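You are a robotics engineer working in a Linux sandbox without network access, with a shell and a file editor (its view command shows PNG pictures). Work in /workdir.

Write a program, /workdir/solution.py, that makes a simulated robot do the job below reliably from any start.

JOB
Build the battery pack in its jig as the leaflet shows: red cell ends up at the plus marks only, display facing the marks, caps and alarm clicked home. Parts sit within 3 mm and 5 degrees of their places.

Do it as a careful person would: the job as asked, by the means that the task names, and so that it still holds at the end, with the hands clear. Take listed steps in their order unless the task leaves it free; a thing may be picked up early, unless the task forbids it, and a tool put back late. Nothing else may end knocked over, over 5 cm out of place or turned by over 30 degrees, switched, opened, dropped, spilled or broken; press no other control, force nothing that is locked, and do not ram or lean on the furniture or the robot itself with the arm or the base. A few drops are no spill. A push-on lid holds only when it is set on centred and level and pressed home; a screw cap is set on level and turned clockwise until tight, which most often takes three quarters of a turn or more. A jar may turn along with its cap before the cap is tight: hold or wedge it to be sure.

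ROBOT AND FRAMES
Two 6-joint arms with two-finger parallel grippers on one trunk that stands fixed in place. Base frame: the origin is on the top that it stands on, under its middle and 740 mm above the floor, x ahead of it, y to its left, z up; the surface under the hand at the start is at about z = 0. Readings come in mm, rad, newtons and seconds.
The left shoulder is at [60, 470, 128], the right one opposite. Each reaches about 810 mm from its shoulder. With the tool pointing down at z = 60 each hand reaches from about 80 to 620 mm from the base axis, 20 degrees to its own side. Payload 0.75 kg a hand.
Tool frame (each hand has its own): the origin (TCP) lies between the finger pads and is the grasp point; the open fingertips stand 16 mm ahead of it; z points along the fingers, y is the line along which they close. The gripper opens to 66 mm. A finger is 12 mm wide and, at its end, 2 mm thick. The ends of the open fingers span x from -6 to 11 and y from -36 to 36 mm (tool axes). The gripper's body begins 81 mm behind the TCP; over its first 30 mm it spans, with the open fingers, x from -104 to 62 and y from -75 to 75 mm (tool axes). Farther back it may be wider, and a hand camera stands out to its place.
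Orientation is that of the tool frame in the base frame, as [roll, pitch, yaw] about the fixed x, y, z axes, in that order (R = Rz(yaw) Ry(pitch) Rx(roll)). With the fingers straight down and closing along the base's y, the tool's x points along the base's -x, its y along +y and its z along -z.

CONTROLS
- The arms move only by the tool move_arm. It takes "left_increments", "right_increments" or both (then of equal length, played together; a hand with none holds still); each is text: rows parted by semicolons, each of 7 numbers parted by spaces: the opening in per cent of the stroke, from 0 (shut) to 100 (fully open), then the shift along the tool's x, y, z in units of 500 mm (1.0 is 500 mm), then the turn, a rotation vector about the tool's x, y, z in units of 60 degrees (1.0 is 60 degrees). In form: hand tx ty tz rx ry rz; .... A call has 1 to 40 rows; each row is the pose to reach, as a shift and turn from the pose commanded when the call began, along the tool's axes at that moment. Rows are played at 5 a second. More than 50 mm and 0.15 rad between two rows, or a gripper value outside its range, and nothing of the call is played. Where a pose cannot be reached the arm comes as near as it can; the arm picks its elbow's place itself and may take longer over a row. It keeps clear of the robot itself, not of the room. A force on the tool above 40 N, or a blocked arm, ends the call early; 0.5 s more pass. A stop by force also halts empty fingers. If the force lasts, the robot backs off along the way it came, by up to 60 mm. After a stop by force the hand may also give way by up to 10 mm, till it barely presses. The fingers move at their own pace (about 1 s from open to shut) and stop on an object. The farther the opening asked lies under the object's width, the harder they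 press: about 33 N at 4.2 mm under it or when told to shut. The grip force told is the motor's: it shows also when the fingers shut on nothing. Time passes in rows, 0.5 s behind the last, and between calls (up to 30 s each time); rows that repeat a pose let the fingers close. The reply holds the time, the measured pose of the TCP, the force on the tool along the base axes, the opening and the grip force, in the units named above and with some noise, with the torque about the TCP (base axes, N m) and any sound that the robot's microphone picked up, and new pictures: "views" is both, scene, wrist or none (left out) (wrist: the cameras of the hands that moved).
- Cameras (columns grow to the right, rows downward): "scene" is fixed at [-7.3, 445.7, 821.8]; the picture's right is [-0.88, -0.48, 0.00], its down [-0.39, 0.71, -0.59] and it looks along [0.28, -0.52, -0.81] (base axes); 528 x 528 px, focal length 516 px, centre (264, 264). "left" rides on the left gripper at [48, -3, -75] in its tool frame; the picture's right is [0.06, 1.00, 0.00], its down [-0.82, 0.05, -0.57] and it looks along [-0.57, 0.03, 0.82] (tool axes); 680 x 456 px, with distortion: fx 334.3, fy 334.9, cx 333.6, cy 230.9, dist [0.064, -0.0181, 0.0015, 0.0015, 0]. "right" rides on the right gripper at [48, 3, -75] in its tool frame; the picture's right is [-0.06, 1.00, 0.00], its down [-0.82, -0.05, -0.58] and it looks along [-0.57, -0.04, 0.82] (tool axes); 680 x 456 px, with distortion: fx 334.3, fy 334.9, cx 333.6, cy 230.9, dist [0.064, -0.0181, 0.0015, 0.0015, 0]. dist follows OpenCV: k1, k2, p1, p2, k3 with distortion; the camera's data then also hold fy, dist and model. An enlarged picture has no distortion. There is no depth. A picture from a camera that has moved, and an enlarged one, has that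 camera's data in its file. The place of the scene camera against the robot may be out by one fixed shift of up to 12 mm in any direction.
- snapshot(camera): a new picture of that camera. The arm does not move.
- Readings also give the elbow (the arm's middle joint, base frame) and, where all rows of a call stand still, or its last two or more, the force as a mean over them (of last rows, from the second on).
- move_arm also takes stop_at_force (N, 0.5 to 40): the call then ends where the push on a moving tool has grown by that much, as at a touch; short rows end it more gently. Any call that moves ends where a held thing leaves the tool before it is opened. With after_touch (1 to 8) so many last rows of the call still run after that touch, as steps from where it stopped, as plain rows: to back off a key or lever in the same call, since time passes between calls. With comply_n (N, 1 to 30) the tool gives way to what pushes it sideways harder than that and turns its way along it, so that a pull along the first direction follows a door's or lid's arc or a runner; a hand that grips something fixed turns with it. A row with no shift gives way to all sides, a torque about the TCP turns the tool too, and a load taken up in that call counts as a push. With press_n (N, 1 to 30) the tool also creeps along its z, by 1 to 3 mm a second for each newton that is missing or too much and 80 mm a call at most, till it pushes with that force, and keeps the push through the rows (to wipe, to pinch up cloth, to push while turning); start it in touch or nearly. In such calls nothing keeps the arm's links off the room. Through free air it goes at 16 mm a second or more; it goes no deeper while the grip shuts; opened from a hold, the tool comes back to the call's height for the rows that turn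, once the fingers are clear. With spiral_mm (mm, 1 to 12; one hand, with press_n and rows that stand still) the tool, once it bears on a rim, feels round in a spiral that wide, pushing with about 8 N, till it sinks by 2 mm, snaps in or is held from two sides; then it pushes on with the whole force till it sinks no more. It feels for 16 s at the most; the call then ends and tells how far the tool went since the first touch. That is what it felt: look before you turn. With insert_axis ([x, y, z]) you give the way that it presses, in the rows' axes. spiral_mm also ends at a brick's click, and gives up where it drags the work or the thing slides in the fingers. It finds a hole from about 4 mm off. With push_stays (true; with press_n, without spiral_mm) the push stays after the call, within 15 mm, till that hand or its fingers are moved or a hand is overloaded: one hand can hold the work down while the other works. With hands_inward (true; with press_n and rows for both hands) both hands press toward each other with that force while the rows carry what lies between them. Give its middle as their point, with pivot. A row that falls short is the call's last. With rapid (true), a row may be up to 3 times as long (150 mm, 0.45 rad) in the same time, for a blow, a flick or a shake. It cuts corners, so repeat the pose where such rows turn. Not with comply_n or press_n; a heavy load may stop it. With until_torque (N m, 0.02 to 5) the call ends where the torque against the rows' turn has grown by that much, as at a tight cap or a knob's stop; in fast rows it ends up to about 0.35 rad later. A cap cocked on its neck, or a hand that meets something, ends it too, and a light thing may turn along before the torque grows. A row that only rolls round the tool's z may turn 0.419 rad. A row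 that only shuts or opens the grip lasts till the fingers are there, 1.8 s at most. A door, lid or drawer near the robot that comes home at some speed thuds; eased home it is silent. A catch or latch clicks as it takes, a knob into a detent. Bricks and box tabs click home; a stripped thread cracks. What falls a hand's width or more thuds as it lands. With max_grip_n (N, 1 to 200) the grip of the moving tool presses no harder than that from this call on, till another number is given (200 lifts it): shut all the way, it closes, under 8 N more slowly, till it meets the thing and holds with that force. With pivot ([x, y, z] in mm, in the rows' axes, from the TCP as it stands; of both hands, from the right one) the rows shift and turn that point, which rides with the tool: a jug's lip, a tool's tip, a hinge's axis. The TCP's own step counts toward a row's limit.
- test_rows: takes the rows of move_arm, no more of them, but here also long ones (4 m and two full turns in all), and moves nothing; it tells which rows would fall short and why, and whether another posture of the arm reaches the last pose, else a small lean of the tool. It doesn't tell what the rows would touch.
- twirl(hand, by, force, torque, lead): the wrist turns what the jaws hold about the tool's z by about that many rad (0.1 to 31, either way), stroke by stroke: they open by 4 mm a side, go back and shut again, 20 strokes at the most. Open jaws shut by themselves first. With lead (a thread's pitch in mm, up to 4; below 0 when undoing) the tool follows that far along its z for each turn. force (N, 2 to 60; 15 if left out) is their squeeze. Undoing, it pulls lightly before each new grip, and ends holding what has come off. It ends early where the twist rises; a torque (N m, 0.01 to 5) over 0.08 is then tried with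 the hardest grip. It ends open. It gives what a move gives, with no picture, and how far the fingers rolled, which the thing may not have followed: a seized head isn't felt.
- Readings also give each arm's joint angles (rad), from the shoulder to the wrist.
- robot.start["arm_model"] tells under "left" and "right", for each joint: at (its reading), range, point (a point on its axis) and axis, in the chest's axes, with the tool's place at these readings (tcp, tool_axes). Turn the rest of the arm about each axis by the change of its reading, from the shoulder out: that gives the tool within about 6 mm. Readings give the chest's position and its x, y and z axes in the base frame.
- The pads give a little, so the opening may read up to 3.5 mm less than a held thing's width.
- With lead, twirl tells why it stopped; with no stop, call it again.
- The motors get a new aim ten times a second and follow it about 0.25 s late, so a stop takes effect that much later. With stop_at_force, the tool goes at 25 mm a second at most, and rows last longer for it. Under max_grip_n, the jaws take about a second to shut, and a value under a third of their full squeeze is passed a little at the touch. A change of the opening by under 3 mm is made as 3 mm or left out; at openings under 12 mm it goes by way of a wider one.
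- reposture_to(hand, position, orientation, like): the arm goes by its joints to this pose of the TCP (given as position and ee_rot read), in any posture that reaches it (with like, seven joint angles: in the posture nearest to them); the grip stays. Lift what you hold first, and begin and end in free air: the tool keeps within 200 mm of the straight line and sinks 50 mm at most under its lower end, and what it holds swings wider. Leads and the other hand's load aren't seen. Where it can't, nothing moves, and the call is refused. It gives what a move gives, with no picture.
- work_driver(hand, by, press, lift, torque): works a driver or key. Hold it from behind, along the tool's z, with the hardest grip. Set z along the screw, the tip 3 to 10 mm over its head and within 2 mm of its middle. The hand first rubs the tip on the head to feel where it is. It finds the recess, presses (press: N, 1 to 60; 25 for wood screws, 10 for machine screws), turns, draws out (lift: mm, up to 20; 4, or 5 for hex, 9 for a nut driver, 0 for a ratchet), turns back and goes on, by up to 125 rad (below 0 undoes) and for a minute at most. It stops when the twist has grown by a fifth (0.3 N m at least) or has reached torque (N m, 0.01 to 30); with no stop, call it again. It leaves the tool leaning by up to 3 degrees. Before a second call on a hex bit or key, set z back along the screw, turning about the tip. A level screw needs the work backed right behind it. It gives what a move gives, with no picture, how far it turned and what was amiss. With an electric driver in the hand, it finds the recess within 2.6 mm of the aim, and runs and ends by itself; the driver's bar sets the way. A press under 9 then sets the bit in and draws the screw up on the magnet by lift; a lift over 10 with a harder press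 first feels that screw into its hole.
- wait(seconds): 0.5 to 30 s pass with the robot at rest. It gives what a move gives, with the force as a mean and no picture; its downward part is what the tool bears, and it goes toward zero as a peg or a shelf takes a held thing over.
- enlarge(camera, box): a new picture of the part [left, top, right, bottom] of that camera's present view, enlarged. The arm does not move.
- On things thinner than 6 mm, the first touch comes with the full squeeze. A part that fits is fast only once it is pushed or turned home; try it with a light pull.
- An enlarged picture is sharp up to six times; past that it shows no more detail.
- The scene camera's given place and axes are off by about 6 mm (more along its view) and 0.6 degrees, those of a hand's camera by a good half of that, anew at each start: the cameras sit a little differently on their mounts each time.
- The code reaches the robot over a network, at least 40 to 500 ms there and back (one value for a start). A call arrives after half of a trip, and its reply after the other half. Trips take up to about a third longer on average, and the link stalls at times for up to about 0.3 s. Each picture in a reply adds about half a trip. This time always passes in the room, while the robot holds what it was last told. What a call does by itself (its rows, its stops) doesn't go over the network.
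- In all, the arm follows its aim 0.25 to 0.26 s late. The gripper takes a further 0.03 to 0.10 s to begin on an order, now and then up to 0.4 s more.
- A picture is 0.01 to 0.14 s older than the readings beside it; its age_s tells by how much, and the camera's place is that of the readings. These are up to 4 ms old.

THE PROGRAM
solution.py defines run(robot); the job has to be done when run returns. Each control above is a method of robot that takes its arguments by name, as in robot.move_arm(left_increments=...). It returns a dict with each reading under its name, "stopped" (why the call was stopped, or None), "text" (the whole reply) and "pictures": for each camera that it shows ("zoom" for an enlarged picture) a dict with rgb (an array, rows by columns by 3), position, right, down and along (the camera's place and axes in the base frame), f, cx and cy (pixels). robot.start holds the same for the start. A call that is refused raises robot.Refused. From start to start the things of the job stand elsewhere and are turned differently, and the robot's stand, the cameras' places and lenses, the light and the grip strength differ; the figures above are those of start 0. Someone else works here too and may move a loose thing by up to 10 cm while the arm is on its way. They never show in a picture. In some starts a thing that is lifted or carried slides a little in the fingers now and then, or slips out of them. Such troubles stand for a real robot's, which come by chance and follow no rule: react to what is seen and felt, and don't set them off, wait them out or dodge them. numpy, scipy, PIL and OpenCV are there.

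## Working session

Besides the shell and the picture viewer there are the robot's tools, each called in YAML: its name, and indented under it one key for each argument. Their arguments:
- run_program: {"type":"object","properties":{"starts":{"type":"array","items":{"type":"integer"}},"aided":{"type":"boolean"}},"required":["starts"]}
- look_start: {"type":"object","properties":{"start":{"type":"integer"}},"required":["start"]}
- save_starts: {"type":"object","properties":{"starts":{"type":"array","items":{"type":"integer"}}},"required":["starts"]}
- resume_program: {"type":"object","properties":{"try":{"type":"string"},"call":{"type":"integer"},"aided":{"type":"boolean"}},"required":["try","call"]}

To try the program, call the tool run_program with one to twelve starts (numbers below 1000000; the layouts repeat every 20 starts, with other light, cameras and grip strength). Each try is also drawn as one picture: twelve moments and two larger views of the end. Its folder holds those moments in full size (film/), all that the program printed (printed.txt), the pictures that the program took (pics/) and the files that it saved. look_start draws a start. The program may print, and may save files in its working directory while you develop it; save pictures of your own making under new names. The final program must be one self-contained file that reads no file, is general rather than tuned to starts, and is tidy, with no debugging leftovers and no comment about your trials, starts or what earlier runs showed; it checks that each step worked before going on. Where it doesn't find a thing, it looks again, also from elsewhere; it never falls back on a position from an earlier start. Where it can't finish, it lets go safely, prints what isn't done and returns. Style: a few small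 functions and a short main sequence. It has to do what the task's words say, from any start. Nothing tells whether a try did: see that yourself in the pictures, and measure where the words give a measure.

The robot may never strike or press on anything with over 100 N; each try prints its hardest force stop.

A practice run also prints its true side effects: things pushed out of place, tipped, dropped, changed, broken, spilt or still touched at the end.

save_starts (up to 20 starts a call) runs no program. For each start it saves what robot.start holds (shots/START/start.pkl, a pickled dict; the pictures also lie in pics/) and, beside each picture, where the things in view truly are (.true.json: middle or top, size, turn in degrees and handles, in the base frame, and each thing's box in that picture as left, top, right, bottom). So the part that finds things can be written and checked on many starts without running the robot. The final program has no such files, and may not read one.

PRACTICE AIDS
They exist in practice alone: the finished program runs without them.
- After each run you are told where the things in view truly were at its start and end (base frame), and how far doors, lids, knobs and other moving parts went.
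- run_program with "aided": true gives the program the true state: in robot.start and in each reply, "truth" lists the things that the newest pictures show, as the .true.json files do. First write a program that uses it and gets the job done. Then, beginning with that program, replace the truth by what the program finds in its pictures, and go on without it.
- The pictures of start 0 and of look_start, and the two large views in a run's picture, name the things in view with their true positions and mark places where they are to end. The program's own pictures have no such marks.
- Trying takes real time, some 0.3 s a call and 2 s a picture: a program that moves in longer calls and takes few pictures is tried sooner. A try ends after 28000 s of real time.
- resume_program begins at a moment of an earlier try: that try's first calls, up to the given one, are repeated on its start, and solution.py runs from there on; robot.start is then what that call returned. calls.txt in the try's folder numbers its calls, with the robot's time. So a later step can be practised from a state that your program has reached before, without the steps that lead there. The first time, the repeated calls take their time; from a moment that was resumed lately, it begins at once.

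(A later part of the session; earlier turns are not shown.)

```bash
cd /workdir && cat src/d_fit.py src/e_hand.py src/f_arm.py
```

```text
# ---------------------------------------------------------------- pictures and fitting

def stated_pose(picture):
    axes = np.array([picture[k] for k in ("right", "down", "along")]).T
    return pose(picture["position"], Rotation.from_matrix(axes).as_matrix())


class View:
    """A picture without distortion, and the pose of the camera that took it."""

    def __init__(self, picture, at=None):
        self.rgb, self.f = picture["rgb"], picture["f"]
        self.centre = np.array([picture["cx"], picture["cy"]]) - 0.5
        if "dist" in picture:
            lens = np.array([[self.f, 0, self.centre[0]], [0, picture["fy"], self.centre[1]], [0, 0, 1]])
            plain = np.array([[self.f, 0, self.centre[0]], [0, self.f, self.centre[1]], [0, 0, 1]])
            self.rgb = cv2.undistort(self.rgb, lens, np.array(picture["dist"], float), None, plain)
        self.pose = stated_pose(picture) if at is None else at
        self.soft = cv2.GaussianBlur(np.float32(self.rgb), (0, 0), 0.7)
        self.open = (self.rgb.max(2) > 0).astype(np.uint8)
        self.open[:3] = self.open[-3:] = self.open[:, :3] = self.open[:, -3:] = 0

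    @property
    def eye(self):
        return self.pose[:3, 3]

    def project(self, points):
        p = apply(inv(self.pose), points)
        return self.centre + self.f * p[..., :2] / np.maximum(p[..., 2:], 1)

    def rays(self, pixels):
        flat = (np.asarray(pixels, float) - self.centre) / self.f
        return unit(np.concatenate([flat, np.ones_like(flat[..., :1])], -1) @ self.pose[:3, :3].T)

    def on_level(self, pixels, z):
        ray = self.rays(pixels)
        return self.eye + ray * (z - self.eye[2]) / np.minimum(ray[..., 2:], -0.05)

    def shows(self, pixels):
        return sample(self.open, pixels, cv2.INTER_NEAREST) > 0


def sample(image, pixels, mode=cv2.INTER_LINEAR):
    grid = np.float32(pixels) if pixels.ndim == 3 else np.float32(pixels)[:, None]
    if not grid.size:
        return np.zeros(pixels.shape[:-1] + image.shape[2:], image.dtype)
    out = cv2.remap(image, grid, None, mode)
    return out if pixels.ndim == 3 else out[:, 0]


def trace(bodies, eye, rays):
    """Range and paint of what each ray meets first, among the bodies and the table."""
    far = np.where(rays[:, 2] < 0, -eye[2] / np.minimum(rays[:, 2], -1e-9), np.inf)
    paint = np.full(len(rays), HUE["wood"])
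    for shape, at in bodies:
        reach, hue = shape.cast(apply(inv(at), eye), rays @ at[:3, :3])
        paint = np.where(reach < far, hue, paint)
        far = np.minimum(far, reach)
    return far, paint


def visible_edges(view, shape, at, others):
    """Edge points of a body that a view should show: place, pixel, normal and the paints on both sides."""
    corner, point, along = shape.edges_from(apply(inv(at), view.eye))
    corner, point, along = apply(at, corner), apply(at, point), along @ at[:3, :3].T
    pixel = view.project(corner)
    run = view.project(corner + 0.1 * along) - pixel
    reach = np.linalg.norm(corner - view.eye, axis=1)
    keep = np.flatnonzero(view.shows(pixel) & (np.linalg.norm(run, axis=1) * reach > 0.03 * view.f))
    bodies = [(shape, at)] + list(others)
    keep = keep[trace(bodies, view.eye, unit(corner[keep] - view.eye))[0] > reach[keep] - 0.5]
    point, pixel, normal, scale = point[keep], pixel[keep], unit(run[keep, ::-1] * (1, -1)), view.f / reach[keep]
    beside = np.concatenate([pixel + k * normal for k in (-3, -1, 1, 3)])
    paint = trace(bodies, view.eye, view.rays(beside))[1].reshape(4, -1).T
    keep = (paint[:, 0] == paint[:, 1]) & (paint[:, 2] == paint[:, 3]) & ((paint[:, 1] != paint[:, 2]) | (scale > 2.5))
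    return point[keep], view.project(point[keep]), normal[keep], paint[keep, 1:3]


def group_edges(view, group, at, others):
    """The visible edges of several bodies that move as one."""
    bodies = [(shape, at @ place) for shape, place in group]
    found = [visible_edges(view, *body, [b for b in bodies if b is not body] + others) for body in bodies]
    return [np.concatenate(column) for column in zip(*found)]


def edge_response(view, pixel, normal, paints, span):
    """At every pixel step along each edge's normal: the gradient, and how like that edge it looks."""
    line = pixel[:, None] + np.arange(-span - 1, span + 2)[None, :, None] * normal[:, None]
    across = (normal[:, ::-1] * (1, -1))[:, None]
    profile = sum(sample(view.soft, line + k * across) for k in (-1.3, 0, 1.3)) / 3
    slope = tones(profile[:, 2:]) - tones(profile[:, :-2])
    wanted = TONES[paints[:, 1]] - TONES[paints[:, 0]]
    agree = np.clip(1.5 * (unit(slope) * unit(wanted)[:, None]).sum(2), 0, 1)
    agree = np.where(paints[:, :1] != paints[:, 1:], agree, 0.5)
    power, free = (slope ** 2).sum(2), sample(view.open, line, cv2.INTER_NEAREST)
    like = agree * power / (power + 0.07 ** 2) * free[:, 2:] * free[:, :-2]
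    return np.linalg.norm(profile[:, 2:] - profile[:, :-2], axis=2), like


def edge_rows(view, point, normal, frame):
    """Pixels that each edge point moves along its normal per mm and degree that the frame moves."""
    local = apply(inv(view.pose), point)
    towards = np.c_[normal, -(normal * local[:, :2]).sum(1) / local[:, 2]] * (view.f / local[:, 2:])
    towards = towards @ view.pose[:3, :3].T @ frame[:3, :3]
    return np.c_[towards, np.radians(np.cross(apply(inv(frame), point), towards))]


def nearest_peaks(strength, like, guess, width):
    """For each edge point the best gradient peak near the guess: its offset and its worth."""
    span = strength.shape[1] // 2
    left, mid, right = strength[:, :-2], strength[:, 1:-1], strength[:, 2:]
    peak = (mid >= left) & (mid > right)
    where = np.arange(1 - span, span) + 0.5 * (right - left) / np.maximum(2 * mid - left - right, 1e-6) * peak
    worth = peak * like[:, 1:-1] * np.exp(-0.5 * ((where - guess[:, None]) / width) ** 2)
    best = np.arange(len(mid)), worth.argmax(1)
    return where[best], worth[best]


def coarse_shift(rows, response, spread):
    """The pose change, searched from many draws of the prior, under which most edge points fall on edges."""
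    rarity = ((rows @ np.linalg.inv(rows.T @ rows + np.linalg.inv(spread))) * rows).sum(1)
    pick = RNG.choice(len(rows), 400, p=rarity / rarity.sum())
    rows, response, span = rows[pick], np.pad(response[pick], ((0, 0), (1, 1))), response.shape[1] // 2 + 1
    prior, offsets = np.linalg.inv(spread), np.arange(-span, span + 1)
    outer = (rows[:, :, None] * rows[:, None]).reshape(-1, 36)
    tries = (RNG.normal(size=(1500, 6)) * RNG.uniform(0, 1.4, (1500, 1))) @ np.linalg.cholesky(spread).T
    for blur, keep in zip(np.geomspace(max(span / 12, 1.5), 1.0, 5), (120, 60, 30, 15, 8)):
        mass = gaussian_filter1d(response, blur, axis=1, mode="constant")
        centre = gaussian_filter1d(response * offsets, blur, axis=1, mode="constant") / (mass + 1e-6)
        mass[:, [0, -1]] = 0
        for _ in range(4):
            index = np.arange(len(rows)), np.clip(np.rint(tries @ rows.T) + span, 0, 2 * span).astype(int)
            trust = mass[index] * blur
            best = np.argsort(0.002 * ((tries @ prior) * tries).sum(1) - np.sqrt(trust + 0.05).mean(1))[:keep]
            trust = trust[best] * 100 / len(rows) / blur ** 2
            pull = (trust * centre[index[0], index[1][best]]) @ rows
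            tries = np.linalg.solve((trust @ outer).reshape(-1, 6, 6) + prior, pull[..., None])[..., 0]
    return tries[0]


def fit(shape, at, views, sigma, others=(), frame=None, coarse=True, edges=visible_edges):
    """Moves a body till its edges lie on those in the views.

    sigma is how unsure its pose is (mm and degrees, along and about the axes of frame).
    Returns the pose, the share of its edges that was found, and what the views tell of the pose.
    """
    frame = at if frame is None else frame
    spread = np.diag(np.square(sigma, dtype=float)) if np.ndim(sigma) == 1 else sigma
    prior, total = np.linalg.inv(spread), np.zeros(6)
    share, info = 0.0, np.zeros((6, 6))
    for wide in ((True, False, False) if coarse else (False, False)):
        now = frame @ step(total) @ inv(frame) @ at
        seen = [(view, *edges(view, shape, now, others)) for view in views]
        seen = [s for s in seen if len(s[1]) > 3]
        if sum(len(s[1]) for s in seen) < 12:
            return at, 0.0, np.zeros((6, 6))
        rows = np.concatenate([edge_rows(s[0], s[1], s[3], frame @ pose(total[:3])) for s in seen])
        span = int(np.clip(2.5 * np.sqrt(((rows @ spread) * rows).sum(1)).mean() + 4, 8, 90)) if wide else 7
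        strength, like = map(np.concatenate, zip(*(edge_response(s[0], *s[2:], span) for s in seen)))
        change = np.zeros(6)
        if wide:
            change = coarse_shift(rows, like ** 2, spread)
        for width in (3, 2.2, 1.6, 1.2, 1.2):
            where, worth = nearest_peaks(strength, like, rows @ change, width)
            trust = worth / max(1.0, worth.sum() / 40) / 0.6 ** 2
            info = (rows.T * trust) @ rows
            change = np.linalg.solve(info + prior, (rows.T * trust) @ where - prior @ total)
        total = unstep(pose(total[:3]) @ step(change) @ step(np.r_[0, 0, 0, total[3:]]))
        share = worth.sum() / sum(np.where(s[4][:, 0] == s[4][:, 1], 0.5, 1.0).sum() for s in seen)
    return frame @ step(total) @ inv(frame) @ at, share, info


# ---------------------------------------------------------------- the hand (tool axes)

TIP, OPEN = 16.0, 66.0
# Sections of a finger: z, its x from and to, and its inner and outer face beyond half the opening.
FINGER = np.array([[TIP, -5.1, 5.1, 0.8, 2.1], [-18.7, -18.5, 11.8, 4.6, 16.7],
                   [-38.7, -26.3, 21.0, 6.8, 26.0], [-50, -30, 31, 7, 29], [-72, -24, 24, 7, 29]])
# The rest of the hand as boxes: rail, camera, mount and wrist.
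PALM = [((-24, -78, -102), (30, 78, -73)), ((30, -12, -95), (64, 12, -68)),
        ((-106, -32, -135), (-40, 32, -92)), ((-38, -42, -235), (38, 42, -100))]


def finger_corners(opening, side, z):
    x0, x1, inner, outer = (np.interp(-z, -FINGER[:, 0], FINGER[:, k]) for k in range(1, 5))
    return np.array([(x, side * (opening / 2 + y), z) for x, y in ((x0, inner), (x1, inner), (x1, outer), (x0, outer))])


def hand_points(opening):
    """Points on the outside of the hand, and for each its grade: fingertip, finger or palm."""
    sections = [finger_corners(opening, side, z) for side in ENDS for z in (TIP, 10, 2, -8, -18, -28, -38, -50, -62)]
    points = [np.r_[corners, (corners[::2] + corners[1::2]) / 2] for corners in sections]
    for lo, hi in PALM:
        grid = lattice(*(np.linspace(a, b, int((b - a) / 28) + 2) for a, b in zip(lo, hi)))
        points.append(grid[((grid == lo) | (grid == hi)).any(1)])
    points = np.concatenate(points)
    return points, np.digitize(-points[:, 2], [0, 65])


def hide_fingers(view, tool, opening):
    for side in ENDS:
        for near, far in zip(FINGER[:-1, 0], FINGER[1:, 0]):
            corners = np.r_[finger_corners(opening, side, near), finger_corners(opening, side, far)]
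            outline = cv2.convexHull(np.int32(np.rint(view.project(apply(tool, corners)))))
            cv2.fillConvexPoly(view.open, outline, 0)
            cv2.polylines(view.open, [outline], True, 0, int(view.f / 70))


def finger_edges(view, opening, tool, _others):
    """The outline of the fingertips, in the form that visible_edges gives."""
    found = []
    for side in ENDS:
        tip, root = finger_corners(opening, side, TIP), finger_corners(opening, side, -18.7)
        middle = view.project(apply(tool, np.r_[tip, root].mean(0)))
        for a, b in ((tip[0], tip[1]), (tip[0], root[0]), (tip[2], root[2])):
            point = apply(tool, a + np.linspace(0.1, 0.9, 12)[:, None] * (b - a))
            pixel = view.project(point)
            normal = unit(pixel[-1] - pixel[0])[::-1] * (1, -1)
            normal *= np.sign(normal @ (pixel[0] - middle))
            found.append((point, pixel, normal + 0 * pixel, np.tile([HUE["black"], HUE["silver"]], (12, 1))))
    return [np.concatenate(column) for column in zip(*found)]


def true_mount(pictures, mount, opening):
    """The camera's pose on the hand, from where its pictures show the fingers."""
    views = [View(picture, mount) for picture in pictures]
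    tool = np.eye(4)
    for sigma in ([5, 5, 6, 0.3, 0.3, 0.3], [2, 2, 3, 0.2, 0.2, 0.2]):
        tool, share, _ = fit(opening, tool, views, sigma, frame=mount, edges=finger_edges)
    return inv(tool) @ mount, share


# ---------------------------------------------------------------- the arms

SHOULDER = dict(left=(60, 470, 128), right=(60, -470, 128))
LINKS = ((0 * Z, Z), (0 * Z, Y), (60 * X + 300 * Z, Y), (300 * Z, Z), (0 * Z, Y), (0 * Z, Z))
WRIST = 199.7
LEAN_BACK, STRETCH = -34, 28  # the least readings of shoulder and elbow; the room ends behind the shoulder
FRICTION = np.array([0.12, 0.6, 0.4, 0.13, 0.25, 0.18])  # how far each joint trails its aim
LAG = np.array([2, 3, 2.4, 4.5, 2, 3.5])  # the most it trails, unless it pushes hard
STIFFNESS = np.radians([43, 265, 227, 10, 37, 10])  # N m per degree
TOUCH = 7.5  # the upward force, as read, that friction alone does not explain
# How far the readings may be from the truth: joint zeros, flex per N m, the arm's foot, the tool.
ERRORS = np.ravel([[2.5] * 6, [0.01, 0.4, 0.6, 1.5, 1.5, 0.01], [12, 12, 3, 0.3, 0.3, 1.5], [3, 3, 3, 0.7, 0.7, 0.7]])
UNMODELLED = np.diag(np.square([1.0, 1.0, 1.0, 0.25, 0.25, 0.2]))


def chain(q):
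    """The tool's pose from the shoulder, and each joint's place and axis."""
    at, places, axes = np.eye(4), [], []
    for k, (shift, axis) in enumerate(LINKS):
        at = at @ pose(shift) @ turn(axis, q[..., k])
        places.append(at[..., :3, 3])
        axes.append(at[..., :3, :3] @ axis)
    return at @ pose(WRIST * Z), np.stack(places, -2), np.stack(axes, -2)


def unchain(tool):
    """The joint angles for a tool pose from the shoulder; a stretched arm where it is too far."""
    wrist = tool[..., :3, 3] - WRIST * tool[..., :3, 2]
    upper, kink, fore = norm(LINKS[2][0]), np.radians(angle(LINKS[2][0], Z)), norm(LINKS[3][0])
    bend = np.arccos(np.clip(((wrist ** 2).sum(-1) - upper ** 2 - fore ** 2) / (2 * upper * fore), -1, 1))
    lean = np.radians(angle(wrist, Z)) - np.arctan2(fore * np.sin(bend), upper + fore * np.cos(bend)) - kink
    waist, lean, bend = np.degrees([np.arctan2(wrist[..., 1], wrist[..., 0]), lean, bend + kink])
    m = turn(Y, -lean - bend) @ turn(Z, -waist) @ tool
    hand = np.degrees([np.arctan2(m[..., 1, 2], m[..., 0, 2]), np.arccos(np.clip(m[..., 2, 2], -1, 1)),
                       np.arctan2(m[..., 2, 1], -m[..., 2, 0])])
    return np.stack([waist, lean, bend, *hand], -1)


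def strides(a, b, pace):
    """The joint angles after each step of at most pace mm from one posture to another."""
    shift, spin = norm(unstep(inv(chain(a)[0]) @ chain(b)[0]).reshape(2, 3), axis=1)
    return np.linspace(a, b, int(max(shift / pace, spin / 6.0, np.abs(b - a).max() / 6.0)) + 2)[1:]


def levers(q, point):
    """Torque at each joint per newton of upward force at a point of the hand."""
    tool, places, axes = chain(q)
    return np.cross(axes, (tool @ pose(point))[..., None, :3, 3] - places)[..., 2] / 1000


def weight(q):
    return -7.4 * levers(q, -120 * Z)


def strain(q):
    """How awkward a posture is: near a joint's stop, leaning back, stretched, or with a straight wrist."""
    easy = np.array([[-150, -20, 62, -70, 50, -140], [150, 55, 150, 70, 108, 140]])
    worst = np.array([[-170, -32, 36, -130, 18, -168], [170, 67, 172, 130, 121, 168]])
    return (20 * np.maximum((q[..., None, :] - easy) / (worst - easy), 0) ** 4).sum((-1, -2))


class Arm:
    """One arm: what it reads, where it truly is, and how to get it somewhere."""

    def __init__(self, robot, side):
        self.robot, self.side, self.foot = robot, side, pose(SHOULDER[side])
        self.errors, self.spread, self.sightings = 0 * ERRORS, np.diag(ERRORS ** 2), []
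        self.held, self.local, self.clicked = None, np.eye(4), False
        self.note(robot.start)
        self.aim, self.opening, self.sag = self.q, OPEN, np.zeros(6)
        self.stated_mount = inv(self.read) @ stated_pose(robot.start["pictures"][side])
        self.mount = true_mount([robot.start["pictures"][side]], self.stated_mount, self.width)[0]

    def note(self, reply):
        turned = Rotation.from_euler("xyz", reply[self.side + "_ee_rot"]).as_matrix()
        self.read, self.width = pose(reply[self.side + "_position"], turned), reply[self.side + "_gripper_width"]
        self.q, self.force = unchain(inv(self.foot) @ self.read), np.array(reply[self.side + "_wrist_force"])
        heard = reply["text"].partition("heard:")[2].partition("\n")[0]
        self.reply, self.clicked = reply, self.clicked or "snap" in heard or "click" in heard

    def model(self, q, errors=None):
        """The true pose of the tool at these joint readings."""
        zero, flex, foot, tool = np.split(self.errors if errors is None else errors, 4, axis=-1)
        return self.foot @ step(foot) @ chain(q + zero + flex * weight(q))[0] @ step(tool) @ self.local

    @property
    def tool(self):
        return self.model(self.q)

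    def joints(self, tool):
        """The joint readings at which the tool truly has this pose."""
        zero, flex, foot, offset = np.split(self.errors, 4)
        q = plain = unchain(inv(self.foot @ step(foot)) @ tool @ inv(step(offset) @ self.local)) - zero
        for _ in range(2):
            q = plain - flex * weight(q)
        return q

    def misses(self, q, cameras):
        """How far these camera poses are from the model's, and how that changes with the model's errors."""
        nudged = self.errors + 0.01 * np.eye(len(ERRORS) + 1, len(ERRORS), -1)
        miss = unstep(inv(cameras) @ self.model(q, nudged[:, None]) @ self.mount)
        return miss[0], np.moveaxis(miss[1:] - miss[0], 0, -1) / 0.01

    def learn(self, camera, info):
        """Refits the model with one more sighting of where the camera truly is. What is left over holds locally."""
        self.sightings.append((self.q, camera, info @ inv(np.eye(6) + UNMODELLED @ info)))
        q, cameras, trust = map(np.array, zip(*self.sightings))
        self.local = np.eye(4)
        for robust in (0, 0, 1, 1):
            miss, slope = self.misses(q, cameras)
            held = trust / (1 + robust * np.einsum("ni,nij,nj->n", miss, trust, miss) / 20)[:, None, None]
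            pull = slope.swapaxes(1, 2) @ held
            self.spread = inv((pull @ slope).sum(0) + np.diag(ERRORS ** -2.0))
            gradient = (pull @ miss[..., None]).sum(0)[:, 0] + self.errors / ERRORS ** 2
            self.errors = self.errors - self.spread @ gradient
        self.local = self.mount @ step(-UNMODELLED @ trust[-1] @ self.misses(q, cameras)[0][-1]) @ inv(self.mount)

    def doubt(self):
        """The covariance of the camera's pose, in its own axes."""
        slope = self.misses(self.q[None], self.tool @ self.mount)[1][0]
        return slope @ self.spread @ slope.T + UNMODELLED

    def play(self, aims, pace=45.0, **options):
        """Sends joint aims as rows of at most pace mm."""
        rows = [row for a, b in zip([self.aim, *aims], aims) for row in strides(a, b, pace)]
        for first in range(0, len(rows), 18):
            part = np.array([*strides(self.aim, rows[first], pace), *rows[first + 1:first + 18]])
            moves = unstep(inv(chain(self.aim)[0]) @ chain(part)[0]) / np.repeat([500, 60], 3)
            percent = min(100 * self.opening / OPEN, 100)
            text = "; ".join(" ".join(f"{v:.5f}" for v in (percent, *move)) for move in moves)
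            self.note(self.robot.move_arm(**{self.side + "_increments": text}, **options))
            # Near its own body the robot cuts rows short, and then goes on from where it got to.
            cut = (np.abs(part[-1] + self.sag - self.q) > LAG).any() and norm(self.force) < 15
            self.aim = self.q if self.reply["stopped"] or cut else part[-1]
            DEBUG('  CUT', part[-1] + self.sag - self.q) if cut else 0
            TRACE(self)
            if self.reply["stopped"]:
                raise Trouble(f"the {self.side} arm was stopped ({self.reply['stopped']})")

    def follow(self, path, pace=45.0):
        """Moves through these joint readings, aiming ahead by what friction and sag take off."""
        if (np.min(path, axis=0)[1:3] < (LEAN_BACK - 4, STRETCH - 1)).any():
            raise Trouble("the place is out of reach")
        aims, lead = [], np.clip(self.aim + self.sag - self.q, -FRICTION, FRICTION)
        for move, q in zip(np.diff([self.q, *path], axis=0), path):
            lead = np.clip(lead + 4 * move, -FRICTION, FRICTION)
            aims.append(q - self.sag + lead)
        self.play(aims, pace)
        moved = (np.abs(lead) >= FRICTION) & (np.ptp([*path], axis=0) > 3)
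        self.sag = np.clip(self.sag + 0.5 * moved * (self.q - path[-1]), -1, 1)

    def line(self, tool, pace=8.0):
        """Moves the tool straight to a pose."""
        here = self.tool
        move = unstep(inv(here) @ tool)
        parts = np.linspace(0, 1, int(norm(move) / (0.8 * pace)) + 3)[1:, None]
        self.follow(self.joints(here @ step(parts * move)), pace)

    def plumb(self, tool, point=TIP * Z, entry=0.0, firm=TOUCH, within=0.5):
        """Goes straight up or down to a pose in short steps, steering a point of the hand along the plumb line.

        The steps are shortest near both ends and entry mm above the pose. What bars the way is pushed
        straight down with up to firm newtons, or till it clicks. Gives the height that is left.
        """
        goal, steered, self.clicked = apply(tool, point), np.zeros(2), False
        first = left = apply(self.tool, point)[2] - goal[2]
        self.line(pose((first - np.clip(first, -3, 3)) * Z) @ tool)
        for _ in range(150):
            here, before = apply(self.tool, point), left
            left = here[2] - goal[2]
            barred = self.force[2] > TOUCH and before - left < 0.5 and first > 0
            STEP(self, here - goal, unstep(self.tool @ inv(tool))[3:], barred)
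            pushed = self.clicked and first > 0 or barred and self.force[2] > firm or norm(self.force) > 35
            if pushed or left * np.sign(first) < within:
                break
            if barred:
                change = -2.0 * levers(self.q, point) / STIFFNESS
            else:
                stride = np.clip(min(abs(left), abs(left - entry), abs(left - first) + 5) / 3, max(1, within), 8)
                play = np.repeat([0.8 * (0 < left < entry - 1), 0.2], 3)
                miss = np.r_[goal - here, unstep(tool @ inv(self.tool))[3:]]
                move = np.clip(0.7 * (miss - np.clip(miss, -play, play)), -1.5, 1.5) * (1, 1, 1, 0.4, 0.4, 0.4)
                move[2] = -np.sign(first) * (0.4 if 0 < left - entry < 5 and norm(miss[:2]) > 1.3 else stride)
                now = self.tool
                change = self.joints(pose(here) @ step(move) @ pose(-here) @ now) - self.joints(now)
                steered += move[:2]
            if norm(steered) > 25:
                raise Trouble(f"the {self.side} hand is caught on something")
            self.play([self.aim + change / 2, self.aim + change])
        return left

    def relax(self):
        """Stops pushing, and stays in place."""
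        self.play([self.q - self.sag] * 2, 6)

    def grip(self, width):
        self.opening = width
        self.play([self.aim] * 3)

    def view(self, picture):
        tool = self.tool
        view = View(picture, tool @ self.mount @ inv(self.read @ self.stated_mount) @ stated_pose(picture))
        hide_fingers(view, tool, self.width)
        return view

    def look(self):
        self.play([self.aim], views="wrist")
        return self.view(self.reply["pictures"][self.side])

    def zoom(self, points):
        """An enlarged view that holds these points, as far as the camera has them in sight."""
        plain = self.robot.start["pictures"][self.side]
        size = np.array(plain["rgb"].shape[1::-1])
        local = apply(inv(self.tool @ self.mount), points)
        pixels = np.clip((plain["cx"], plain["cy"]) + plain["f"] * local[:, :2] / np.maximum(local[:, 2:], 1), 0, size)
        half = size * np.clip((np.ptp(pixels, axis=0) / size).max() * 0.55, 1 / 10, 0.49)
        middle = np.clip((pixels.min(0) + pixels.max(0)) / 2, half, size - half)
        box = [int(v) for v in (*(middle - half), *(middle + half))]
        return self.view(self.robot.enlarge(camera=self.side, box=box)["pictures"]["zoom"])
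```

```bash
cd /workdir && cat src/g_bench.py src/j_plan.py
```

```text
# ---------------------------------------------------------------- the bench as a map of heights

GRID = np.stack(np.meshgrid(np.arange(-100, 760, 2.0), np.arange(-640, 640, 2.0), [0], indexing="ij"), -1)[:, :, 0]


def spot(points):
    """The map's indices under these points."""
    index = np.clip((points[..., :2] - GRID[0, 0, :2]) / 2 + 0.5, 0, np.array(GRID.shape[:2]) - 1).astype(int)
    return index[..., 0], index[..., 1]


def around(point, mm):
    return norm(GRID - point * (1, 1, 0), axis=2) < mm


def widen(image, mm):
    return cv2.dilate(image, cv2.getStructuringElement(cv2.MORPH_ELLIPSE, (2 * (mm // 2) + 1,) * 2))


def relief(bodies):
    top = np.zeros(GRID.shape[:2], np.float32)
    for shape, at in bodies:
        i, j = spot(apply(at, shape.corners))
        patch = np.s_[i.min():i.max() + 1, j.min():j.max() + 1]
        eye = at[:3, 3] + 1e6 * Z
        far = shape.cast(apply(inv(at), eye), unit(GRID[patch].reshape(-1, 3) - eye) @ at[:3, :3])[0]
        top[patch] = np.maximum(top[patch], eye[2] - far.reshape(top[patch].shape))
    return top


class Bench:
    """All that is known: both arms, the board, the loose parts, and where other things stand."""

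    def __init__(self, robot):
        self.robot, self.arms = robot, [Arm(robot, side) for side in SHOULDER]
        self.board, self.parts, self.clutter = None, [], relief([(STAND, np.eye(4))])
        self.built = [(BOARD, np.eye(4))]  # the board and all that is built in, with their places on the board
        self.todo, self.mistaken = list(STEPS), []  # the steps left; the finds that a closer look did not bear out

    def tick_off(self, part):
        self.built.append((part.kind.shape, self.todo.pop(0)[1]))
        self.parts.remove(part)

    def fixed(self):
        return [(shape, self.board @ seat) for shape, seat in self.built]

    def loose(self, *but):
        return [(part.kind.shape, part.at) for part in self.parts if part not in but]

    def bodies(self, *but):
        return self.loose(*but) + self.fixed()

    def heights(self, *but):
        return np.maximum(self.clutter, relief(self.bodies(*but)))


def clearances(heights):
    """The heights as fingertips, fingers, palm and forearm have to keep them."""
    return np.array([widen(heights, side) + above for side, above in ((2, 0.7), (6, 4), (18, 8), (40, 25))])


def hand_cost(arm, tools, opening, clear):
    """How unwise each tool pose is, for the joints and for what the arm would come near."""
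    points, grade = hand_points(opening)
    q = arm.joints(tools)
    cost = strain(q)
    good = cost < 60
    points = apply(tools[good], points)
    under = spot(points)
    touch, near = ((clear[(grade + k, *under)] - points[..., 2]).max(1) for k in (0, 1))
    elbow, wrist = (chain(q[good])[1][:, 2:4] + arm.foot[:3, 3]).swapaxes(0, 1)
    forearm = np.linspace(elbow, wrist, 8, axis=1)
    touch = np.maximum(touch, (clear[3][spot(forearm)] + 20 - forearm[..., 2]).max(1))
    cost[good] += 15 * np.sqrt(np.maximum(touch, 0)) + 0.25 * np.clip(near, 0, 16)
    return np.where(good, cost, 1e3)


def parking(arm):
    return arm.foot @ turn(Z, -15 * np.sign(arm.foot[1, 3])) @ pose((260, 0, 110)) @ turn(Y, 180)


def park(bench, *arms):
    for arm in arms:
        if norm(arm.tool[:3, 3] - parking(arm)[:3, 3]) > 60:
            carry(bench, arm, parking(arm))


def travel(bench, arm, tool):
    """Parks the other arm and takes this one's tool to a pose, or as near above it as is safe."""
    park(bench, *(other for other in bench.arms if other is not arm))
    carry(bench, arm, tool)


def carry(bench, arm, tool):
    """Takes the tool towards a pose by its joints, keeping above whatever is in the way."""
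    ends = np.array([arm.q, arm.joints(tool)])
    tools = arm.model(np.linspace(*ends, int(np.ptp(ends, axis=0).max() / 2.5) + 2))
    points = hand_points(max(arm.width, arm.opening))[0]
    if arm.held:
        points = np.r_[points, apply(arm.held.place, arm.held.kind.skin[0])]
    points = apply(tools, points)
    rise = (np.maximum(widen(bench.heights(arm.held), 24), 72)[spot(points)] + 20 - points[..., 2]).max(1)
    rise = maximum_filter1d(np.clip(rise, 0, 150), 5)
    first, rise = rise[0], np.maximum(rise, gaussian_filter1d(rise, 2))
    path = arm.joints(pose(rise[:, None] * Z) @ tools)
    path[:, 1:3] = np.maximum(path[:, 1:3] + np.minimum(path[:, 1:2] - LEAN_BACK, 0), (LEAN_BACK, STRETCH))
    if first > 8:
        arm.plumb(pose(min(first, 45) * Z) @ arm.tool, within=4)
        arm.line(arm.model(path[0]), 15)
    arm.follow([*path[2:-1:2], path[-1]])


def vantage(bench, arm, point, distance, wish):
    """A tool pose near the wished turn from which the camera has a clear view of the point, and its cost."""
    yaw, lean, tip = np.meshgrid(np.arange(-180, 180, 15), np.arange(-45, 46, 15), np.arange(-30, 31, 15))
    turns = (wish @ turn(Z, yaw) @ turn(Y, lean) @ turn(X, tip)).reshape(-1, 4, 4)
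    turns = turns[angle(turns[:, :3, 2], -Z) < 50]
    tools = pose(point) @ turns @ pose(-arm.mount[:3, 3] - distance * apply(turn(Y, -18), Z))
    heights = bench.heights()
    sight = point + np.linspace(22, distance, 60)[:, None] * unit((tools @ arm.mount)[:, None, :3, 3] - point)
    cost = hand_cost(arm, tools, OPEN, clearances(np.maximum(heights, 45) + 15))
    cost += 20 * (widen(heights, 6)[spot(sight)] > sight[..., 2]).any(1)
    cost += (norm(unstep(inv(wish) @ turns)[:, 3:], axis=1) / 25) ** 2
    return tools[cost.argmin()], cost.min()


# ---------------------------------------------------------------- planning grasps

ROOM = 12  # how much wider than a part the fingers open for it


@lru_cache
def grasps(kind):
    """Every way to hold a kind of part: the tool's pose on the part, the width pinched, and a cost."""
    found = []
    for point, axis, width, cost in kind.pinches:
        points, grade = hand_points(width + 4)
        for side, lean, (depth, shallow) in product(ENDS, range(-180, 180, 10), ((1.5, 4), (4, 0.5), (7, 0))):
            along = X if axis is Z else -Z
            square = pose(point, np.c_[np.cross(side * axis, along), side * axis, along])
            tool = square @ turn(Y, lean) @ pose((depth - TIP) * Z)
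            if apply(inv(tool), kind.shape.corners)[:, 2].min() > -40:
                if (kind.shape.gaps(apply(tool, points[grade == 0])) > 0.5).all():
                    found.append((tool, width, cost + shallow))
    return [np.array(column) for column in zip(*found)]


def hold_cost(arm, tools, width, corners, clear, upright):
    """How unwise it is to hold a part with these tool poses: for the arm, for the camera's view, and for the lean."""
    below = apply(inv(tools @ arm.mount), corners.mean(-2, keepdims=True) - 35 * Z)[:, 0]
    lifted = pose(np.maximum(115 - corners.min(-2), 45) * Z) @ tools
    return (hand_cost(arm, tools, width + ROOM, clear) + 0.5 * strain(arm.joints(lifted))
            + (15 * np.maximum(np.abs(below[:, 1] / below[:, 2]) - 0.5, 0)) ** 2
            + upright * (angle(tools[:, :3, 2], -Z) / 30) ** 2 + 30 * tools[:, 2, 1] ** 2)


def holds(bench, kind, at, clear, upright=1.0):
    """For each arm and grasp, the cost of holding a part at this pose, and the best twin of that pose."""
    on_part, widths, own = grasps(kind)
    tools = at @ kind.twins[:, None] @ on_part
    usable = (angle(tools[..., :3, 2], -Z) < 75) & (np.abs(tools[..., 2, 1]) < (0.2 if len(kind.twins) > 2 else 0.5))
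    costs = np.full((2, *usable.shape), 1e3)
    for (k, arm), width in product(enumerate(bench.arms), set(widths)):
        some = usable & (widths == width)
        if some.any():
            costs[k, some] = hold_cost(arm, tools[some], width, apply(at, kind.shape.corners), clear, upright)
    return costs.min(1) + own / 2, at @ kind.twins[costs.argmin(1)]


def resting_places(kind, heights):
    """Poses in which a part could be put down for a new grasp, at the roomiest level spots."""
    level = np.uint8((widen(heights, 4) + widen(-heights, 4) < 0.5) & (heights < BOARD_TOP + 1))
    low = np.uint8(heights < 25)
    room, air = (2 * cv2.distanceTransform(mask, cv2.DIST_L2, 3) for mask in (level, low))
    size = norm(kind.shape.bounds[1] - kind.shape.bounds[0]) / 2
    handy = (np.abs(GRID - (260, 0, 0)) < (150, 290, 1)).all(2)
    worth = (np.minimum(room, size + 30) + air / 3) * (room > size + 6) * handy
    for _ in range(4):
        best = np.unravel_index(worth.argmax(), worth.shape)
        if worth[best]:
            for rest in kind.rests[np.abs(kind.rests[:, 2, 1]) < 0.5]:
                spins = abs(rest[2, 2]) > 0.5 and len(kind.twins) > 2
                for yaw in range(0, 1 if spins else 360, 45):
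                    yield pose(GRID[best] + heights[best] * Z) @ turn(Z, yaw) @ rest
        worth[around(GRID[best], 130)] = 0


class Move:
    """One pick and place: the arm, its grasp, the part's pose before and after, and whether that is its seat."""

    def __init__(self, bench, part, start, end, cost, final):
        arm, grasp = np.unravel_index((start[0] + end[0]).argmin(), start[0].shape)
        self.arm, self.part, self.cost, self.final = bench.arms[arm], part, cost, final
        self.on_part, self.width, _ = (column[grasp] for column in grasps(part.kind))
        self.start, self.goal = start[1][arm, grasp], end[1][arm, grasp]


def plan(bench, part, goal, regrasp=8):
    """The first move of the cheapest way to the goal; regrasp is the price of putting the part down between."""
    kind, heights = part.kind, bench.heights(part)
    clear = clearances(heights)
    start, end = holds(bench, kind, part.at, clear), holds(bench, kind, goal, clear, 1 + kind.middle[2] / 10)
    move = Move(bench, part, start, end, (start[0] + end[0]).min(), True)
    if move.cost < regrasp + 8:
        return move
    stops = [holds(bench, kind, at, clear) for at in resting_places(kind, heights)]
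    if stops:
        table = np.array([stop[0].ravel() for stop in stops])
        onward = (table + end[0].ravel()).min(1)
        onward = np.minimum(onward, [((table + row).min(1) + regrasp + onward).min() for row in table])
        costs = (table + start[0].ravel()).min(1) + regrasp + onward
        if costs.min() < move.cost:
            return Move(bench, part, start, stops[costs.argmin()], costs.min(), False)
    return move
```

```bash
cd /workdir && cat src/k_skills.py src/l_main.py
```

```text
# ---------------------------------------------------------------- picking and placing

def locate(bench, part, arm, sigma, centre=None):
    """Corrects a part's pose by an enlarged picture, searching ever wider. Gives whether the picture bears it out."""
    kind, shape, out = part.kind, part.kind.shape, part.kind.shape.corners - part.kind.middle
    view = arm.zoom(apply(part.at, kind.middle + 1.15 * out + 4 * np.sign(out)))
    others, centre = bench.bodies(part), pose(part.middle) if centre is None else centre
    best = part.at, 0.0
    for wide in (1, 2, 4):
        at, share, _ = fit(shape, part.at, [view], wide * np.array(sigma), others, centre)
        best = max(best, (at, share - 0.025 * wide), key=lambda f: f[1])
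        if best[1] > 0.6:
            break
    first = part.at  # DEBUG
    part.at, share, _ = fit(shape, best[0], [view], sigma, others, centre, False)
    flipped = kind.clicks and hollowness(view, shape, part.at @ kind.flips[0]) - hollowness(view, shape, part.at) > 0.4
    DEBUG('  refit share %.2f' % share, unstep(inv(centre) @ part.at @ inv(first) @ centre), 'wide', wide, 'FLIPPED' * int(flipped))
    SHOW([view], [(shape, part.at)], others, first=first, centre=centre, sigma=sigma)
    return share > 0.32 and not flipped


def inspect(bench, part):
    """Looks at a part from nearby and from several sides, to make sure where it is and how it lies."""
    kind, wide, close = part.kind, [], []
    arm = bench.arms[int(part.middle[1] < 0)]
    arm.opening, heading = OPEN, bearing(part.middle - arm.foot[:3, 3])
    for k in range(2 + kind.clicks):
        reach = 170 + norm(kind.shape.bounds[1]) + 60 * (k == 0)
        options = [vantage(bench, arm, part.middle, reach, turn(Z, heading + flip) @ turn(Y, 160)) for flip in (0, 180)]
        travel(bench, arm, min(options, key=lambda option: option[1])[0])
        wide.append(sight_board(bench, arm))
        heading += 90
        if k == 1:
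            at = recognise(bench, kind, [Evidence(bench, view, part) for view in wide], part.middle)
            if at is None:
                raise Trouble(f"the {kind.name} is not where it was")
            part.at = at
        if k and kind.clicks:
            close.append(arm.zoom(part.middle + (norm(kind.shape.bounds[1]) / 2 + 14) * np.r_[np.eye(3), -np.eye(3)]))
            part.at, merit = best_way_up(bench, part, close)
            SHOW(close, [(kind.shape, part.at)], bench.bodies(part))
            DEBUG('  way up', part.middle, part.at[:3, 2], 'merit', np.array([m for _, m in RANKED]))
            if merit < 0.4:
                bench.mistaken.append(part)
                raise Trouble(f"the {kind.name} cannot be made out")
            if abs(part.at[2, 2]) < 0.7:
                axis, seen = bearing(part.at[:3, 2]), bearing(part.middle - wide[-1].eye)
                heading = axis - np.copysign(30, np.sin(np.radians(2 * (seen - axis))))


def wrong_way_up(bench, part, view):
    """Whether the colours in a view speak for a cell being turned end for end."""
    if part.kind is not CELL:
        return False
    as_is, turned = support(CELL, np.array([part.at, part.at @ CELL.flips[0]]), [Evidence(bench, view, part)])[0]
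    DEBUG('  looks %.2f %.2f' % (as_is, turned))
    return turned > as_is


def pick(bench, move, slack):
    """Takes hold of a part, unless it turns out to lie more than slack mm from where the plan has it."""
    arm, part, name, corners = move.arm, move.part, move.part.kind.name, move.part.kind.shape.corners
    part.at, tool = move.start, move.start @ move.on_part
    above = max(apply(part.at, corners)[:, 2].max() - apply(tool, TIP * Z)[2], 8) + 18
    arm.opening = move.width + ROOM
    travel(bench, arm, pose(above * Z) @ tool)
    view = sight_board(bench, arm)
    if arm.tool[2, 3] > tool[2, 3] + above + 12:
        arm.plumb(pose(above * Z) @ tool, within=4)
        arm.play([arm.aim])
    if not locate(bench, part, arm, [2.5, 2.5, 1.5, 2, 2, 3]) or wrong_way_up(bench, part, view):
        raise Trouble(f"the {name} is not where it was")
    if np.abs(apply(part.at - move.start, corners)).max() > slack:
        return False
    if arm.plumb(part.at @ move.on_part) > 3:
        raise Trouble(f"the fingers cannot get at the {name}")
    if arm.force[2] > TOUCH:
        arm.relax()
    arm.grip(0)
    DEBUG('  gripped %.1f of %.1f' % (arm.width, move.width), unstep(inv(arm.tool) @ part.at @ move.on_part))
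    if abs(arm.width - move.width + 1.5) > 3:
        arm.grip(move.width + ROOM)
        raise Trouble(f"the fingers missed the {name}")
    off = unstep(inv(arm.tool) @ part.at @ move.on_part)
    part.origin = part.at
    arm.held, part.arm, part.place = part, arm, step(off * (1, 0, 1, 0, 1, 0)) @ inv(move.on_part)
    return True


def in_hand(bench, arm):
    """Measures how the held part sits in the fingers. Gives whether it is still there."""
    return locate(bench, arm.held, arm, [1.5, 0.4, 1.5, 1, 3, 1], arm.tool @ pose(TIP * Z))


def hover(bench, arm, goal):
    """Brings the held part above a pose, and measures the arm and the part anew. Gives whether it is still held."""
    part = arm.held
    aside = part.place[1, :3] @ goal[:3, :3].T * 38 * (part.kind.shape.bounds[1, 1] > 50)
    travel(bench, arm, pose(aside + (part.kind.entry + 18) * Z) @ goal @ inv(part.place))
    sight_board(bench, arm)
    return in_hand(bench, arm)


def release(arm):
    """Opens the fingers and draws them up."""
    part = arm.held
    part.place, part.arm, arm.held = part.at, None, None
    arm.grip(arm.width + ROOM)
    arm.plumb(pose(35 * Z) @ arm.tool, within=4)
    arm.play([arm.aim])


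def put_down(bench, arm, goal):
    """Lowers the held part till it stands on the bench, and lets go."""
    part = arm.held
    hover(bench, arm, goal)
    arm.plumb(pose(-5 * Z) @ goal @ inv(part.place), apply(part.place, part.kind.middle), 5)
    arm.relax()
    release(arm)


def level(bench, arm, seat):
    """Whether a picture shows the held part still level with its seat."""
    part = arm.held
    there = in_hand(bench, arm)  # DEBUG
    DEBUG('  level', np.ptp(apply(part.at - seat, part.kind.shape.corners)[:, 2]), unstep(inv(seat) @ part.at))
    return there and np.ptp(apply(part.at - seat, part.kind.shape.corners)[:, 2]) < 3  # DEBUG
    return in_hand(bench, arm) and np.ptp(apply(part.at - seat, part.kind.shape.corners)[:, 2]) < 3


def sink(bench, arm, seat):
    """Lowers the held part into its seat, and pushes a push fit home. Gives whether it went in."""
    part, kind = arm.held, arm.held.kind

    def lower(height, force):
        point = apply(part.place, kind.middle - kind.middle[2] * seat[2, :3])
        return height + arm.plumb(pose(height * Z) @ seat @ inv(part.place), point, kind.entry - height, force)

    # The spacer would jam if it slid far down one pin while its other end stood on the other.
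    if kind is SPACER and not (lower(kind.entry - 5, TOUCH) < kind.entry - 3 and level(bench, arm, seat)):
        return False
    sunk = lower(-3, 14) < max(kind.entry / 4, 3.5)
    DEBUG('  left %.1f' % (part.middle - apply(seat, kind.middle))[2], arm.clicked)
    if kind.clicks and sunk and not arm.clicked:
        sunk = lower(-3, 24) > -2.5 and (arm.clicked or level(bench, arm, seat))
        DEBUG('  pressed, left %.1f' % (part.middle - apply(seat, kind.middle))[2], arm.clicked)
    return sunk or arm.clicked


def insert(bench, arm, goal):
    """Gets the held part into its seat, lifting it and aiming anew whenever it sticks on the way."""
    kind = arm.held.kind
    for offset in [0 * X, 0 * X, *(turn(Z, np.array([270, 90, 330, 150, 30, 210]))[:, :3, 0] * 2)]:
        if not hover(bench, arm, goal):
            raise Trouble(f"the {kind.name} has slipped")
        if sink(bench, arm, pose(offset) @ goal):
            return
        SHOW([arm.look()], [(kind.shape, arm.held.at)], [])
        arm.relax()
    raise Trouble(f"the {kind.name} does not go in")


def press(bench, arm, part):
    """Pushes on top of a part with the shut fingertips. Gives whether it clicked home."""
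    yaw, lean = np.meshgrid(np.arange(0, 360, 15), (180, 165, 195))
    tools = pose(part.middle + part.kind.middle) @ turn(Z, yaw.ravel()) @ turn(Y, lean.ravel()) @ pose(-TIP * Z)
    tool = tools[np.argmin(hand_cost(arm, tools, 0, clearances(bench.heights(part))) + 3 * (lean.ravel() != 180))]
    travel(bench, arm, pose(30 * Z) @ tool)
    sight_board(bench, arm)
    arm.grip(0)
    arm.plumb(pose(-4 * Z) @ tool, entry=6, firm=27)
    arm.relax()
    clicked = arm.clicked
    DEBUG('  pressed from above', apply(arm.tool, TIP * Z) - apply(tool, TIP * Z), clicked)
    arm.plumb(pose(35 * Z) @ arm.tool, within=4)
    return clicked


def sits(bench, arm, part):
    """Whether an enlarged picture shows the part where it should be."""
    middle = part.middle
    there = locate(bench, part, arm, [1, 1, 1.5, 1, 1, 1])  # DEBUG
    DEBUG('  seated', part.middle, 'off', part.middle - middle)
    return there and norm(part.middle - middle) < 4  # DEBUG
    return locate(bench, part, arm, [1, 1, 1.5, 1, 1, 1]) and norm(part.middle - middle) < 4


def build_in(bench, move):
    """Puts the held part into its seat, lets go, and makes sure that it is home."""
    arm, part = move.arm, move.part
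    insert(bench, arm, move.goal)
    arm.relax()
    if arm.clicked:
        bench.tick_off(part)
        return release(arm)
    release(arm)
    part.at = move.goal
    if not (press if part.kind.clicks else sits)(bench, arm, part):
        raise Trouble(f"the {part.kind.name} is not home")
    bench.tick_off(part)


# ---------------------------------------------------------------- the job

def look_around(bench):
    """Finds the board, and then all that is on the bench."""
    again, share = bench.board is not None, 0.0
    if not again:
        bench.board, share = find_board(View(bench.robot.start["pictures"]["scene"]))
    if share < 0.4:
        park(bench, *bench.arms)
        board, share = find_board(View(bench.robot.snapshot(camera="scene")["pictures"]["scene"]))
        if share > 0.3 and norm(unstep(inv(bench.board) @ board) * np.repeat([1, 4], 3)) > 8:
            bench.board = board
    take_stock(bench, survey(bench, again))


def free_hands(bench):
    """Puts down whatever the hands still hold, at the handiest free spot, or else where it came from."""
    for arm in bench.arms:
        part = arm.held
        if part:
            arm.play([arm.aim] * 3)
            if arm.width < 5:
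                part.place, part.arm, arm.held = part.at, None, None
                continue
            heights = bench.heights(part)
            spots = list(resting_places(part.kind, heights)) or [part.origin]
            places = np.concatenate([at @ part.kind.twins for at in spots])
            corners = apply(places, part.kind.shape.corners)
            costs = hold_cost(arm, places @ inv(part.place), arm.width, corners, clearances(heights), 1)
            put_down(bench, arm, places[np.argmin(costs + RNG.uniform(0, 2, len(costs)))])


def choose(bench, kind, goal):
    """The first move for the handiest loose part of a kind. One that lies on the pack goes first."""
    moves = [plan(bench, part, goal) for part in bench.parts if part.kind is kind]
    if not moves:
        raise Trouble(f"no {kind.name} is to be seen")
    on_pack = [(np.abs(apply(inv(bench.board), move.part.middle)) < (20, 95, 200)).all() for move in moves]
    return moves[np.argmin([move.cost for move in moves] - 60 * np.array(on_pack))]


def install(bench, kind, seat, careful):
    """Builds in a part of a kind, by way of new grasps where it lies awkwardly."""
    known = []
    for slack in range(4, 32, 2):
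        move = choose(bench, kind, bench.board @ seat)
        part = move.part
        if part not in known and (careful or kind.clicks or abs(part.at[2, 2]) < 0.7):
            inspect(bench, part)
            known.append(part)
            continue
        DEBUG('MOVE', kind.name, part.middle, move.arm.side, 'cost %.1f' % move.cost, move.final, 't', max(a.reply['t'] for a in bench.arms), 'tilts %.0f %.0f' % (angle((move.start @ move.on_part)[:3, 2], -Z), angle((move.goal @ move.on_part)[:3, 2], -Z)), 'width', move.width, 'cpu %.0f' % time.process_time())
        if move.cost > 200:
            break
        if not pick(bench, move, slack):
            continue
        if move.final:
            return build_in(bench, move)
        put_down(bench, move.arm, move.goal)
        careful, known = True, []
    raise Trouble(f"there is no way to bring the {kind.name} to its place")


def finish(bench, setbacks):
    """Frees and parks both hands, and tells what has been done."""
    for _ in range(3):
        try:
            free_hands(bench)
            park(bench, *bench.arms)
            break
        except setbacks as trouble:
            print(f"The hands are not clear yet: {trouble}.")
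    left = [kind.name for kind, _ in bench.todo]
    print(f"Not built in: {', '.join(left)}." if left else "The pack is built.")


def run(robot):
    bench, setbacks = Bench(robot), (Trouble, robot.Refused, ValueError)
    troubles, in_doubt = 0, True
    while bench.todo and troubles < 8:
        try:
            if in_doubt:
                free_hands(bench)
                look_around(bench)
            install(bench, *bench.todo[0], troubles > 0)
            in_doubt, troubles = False, 0
        except setbacks as trouble:
            print(f"Trying again: {trouble}.")
            DEBUG('TROUBLE', trouble)
            in_doubt, troubles = True, troubles + 1
    finish(bench, setbacks)
```

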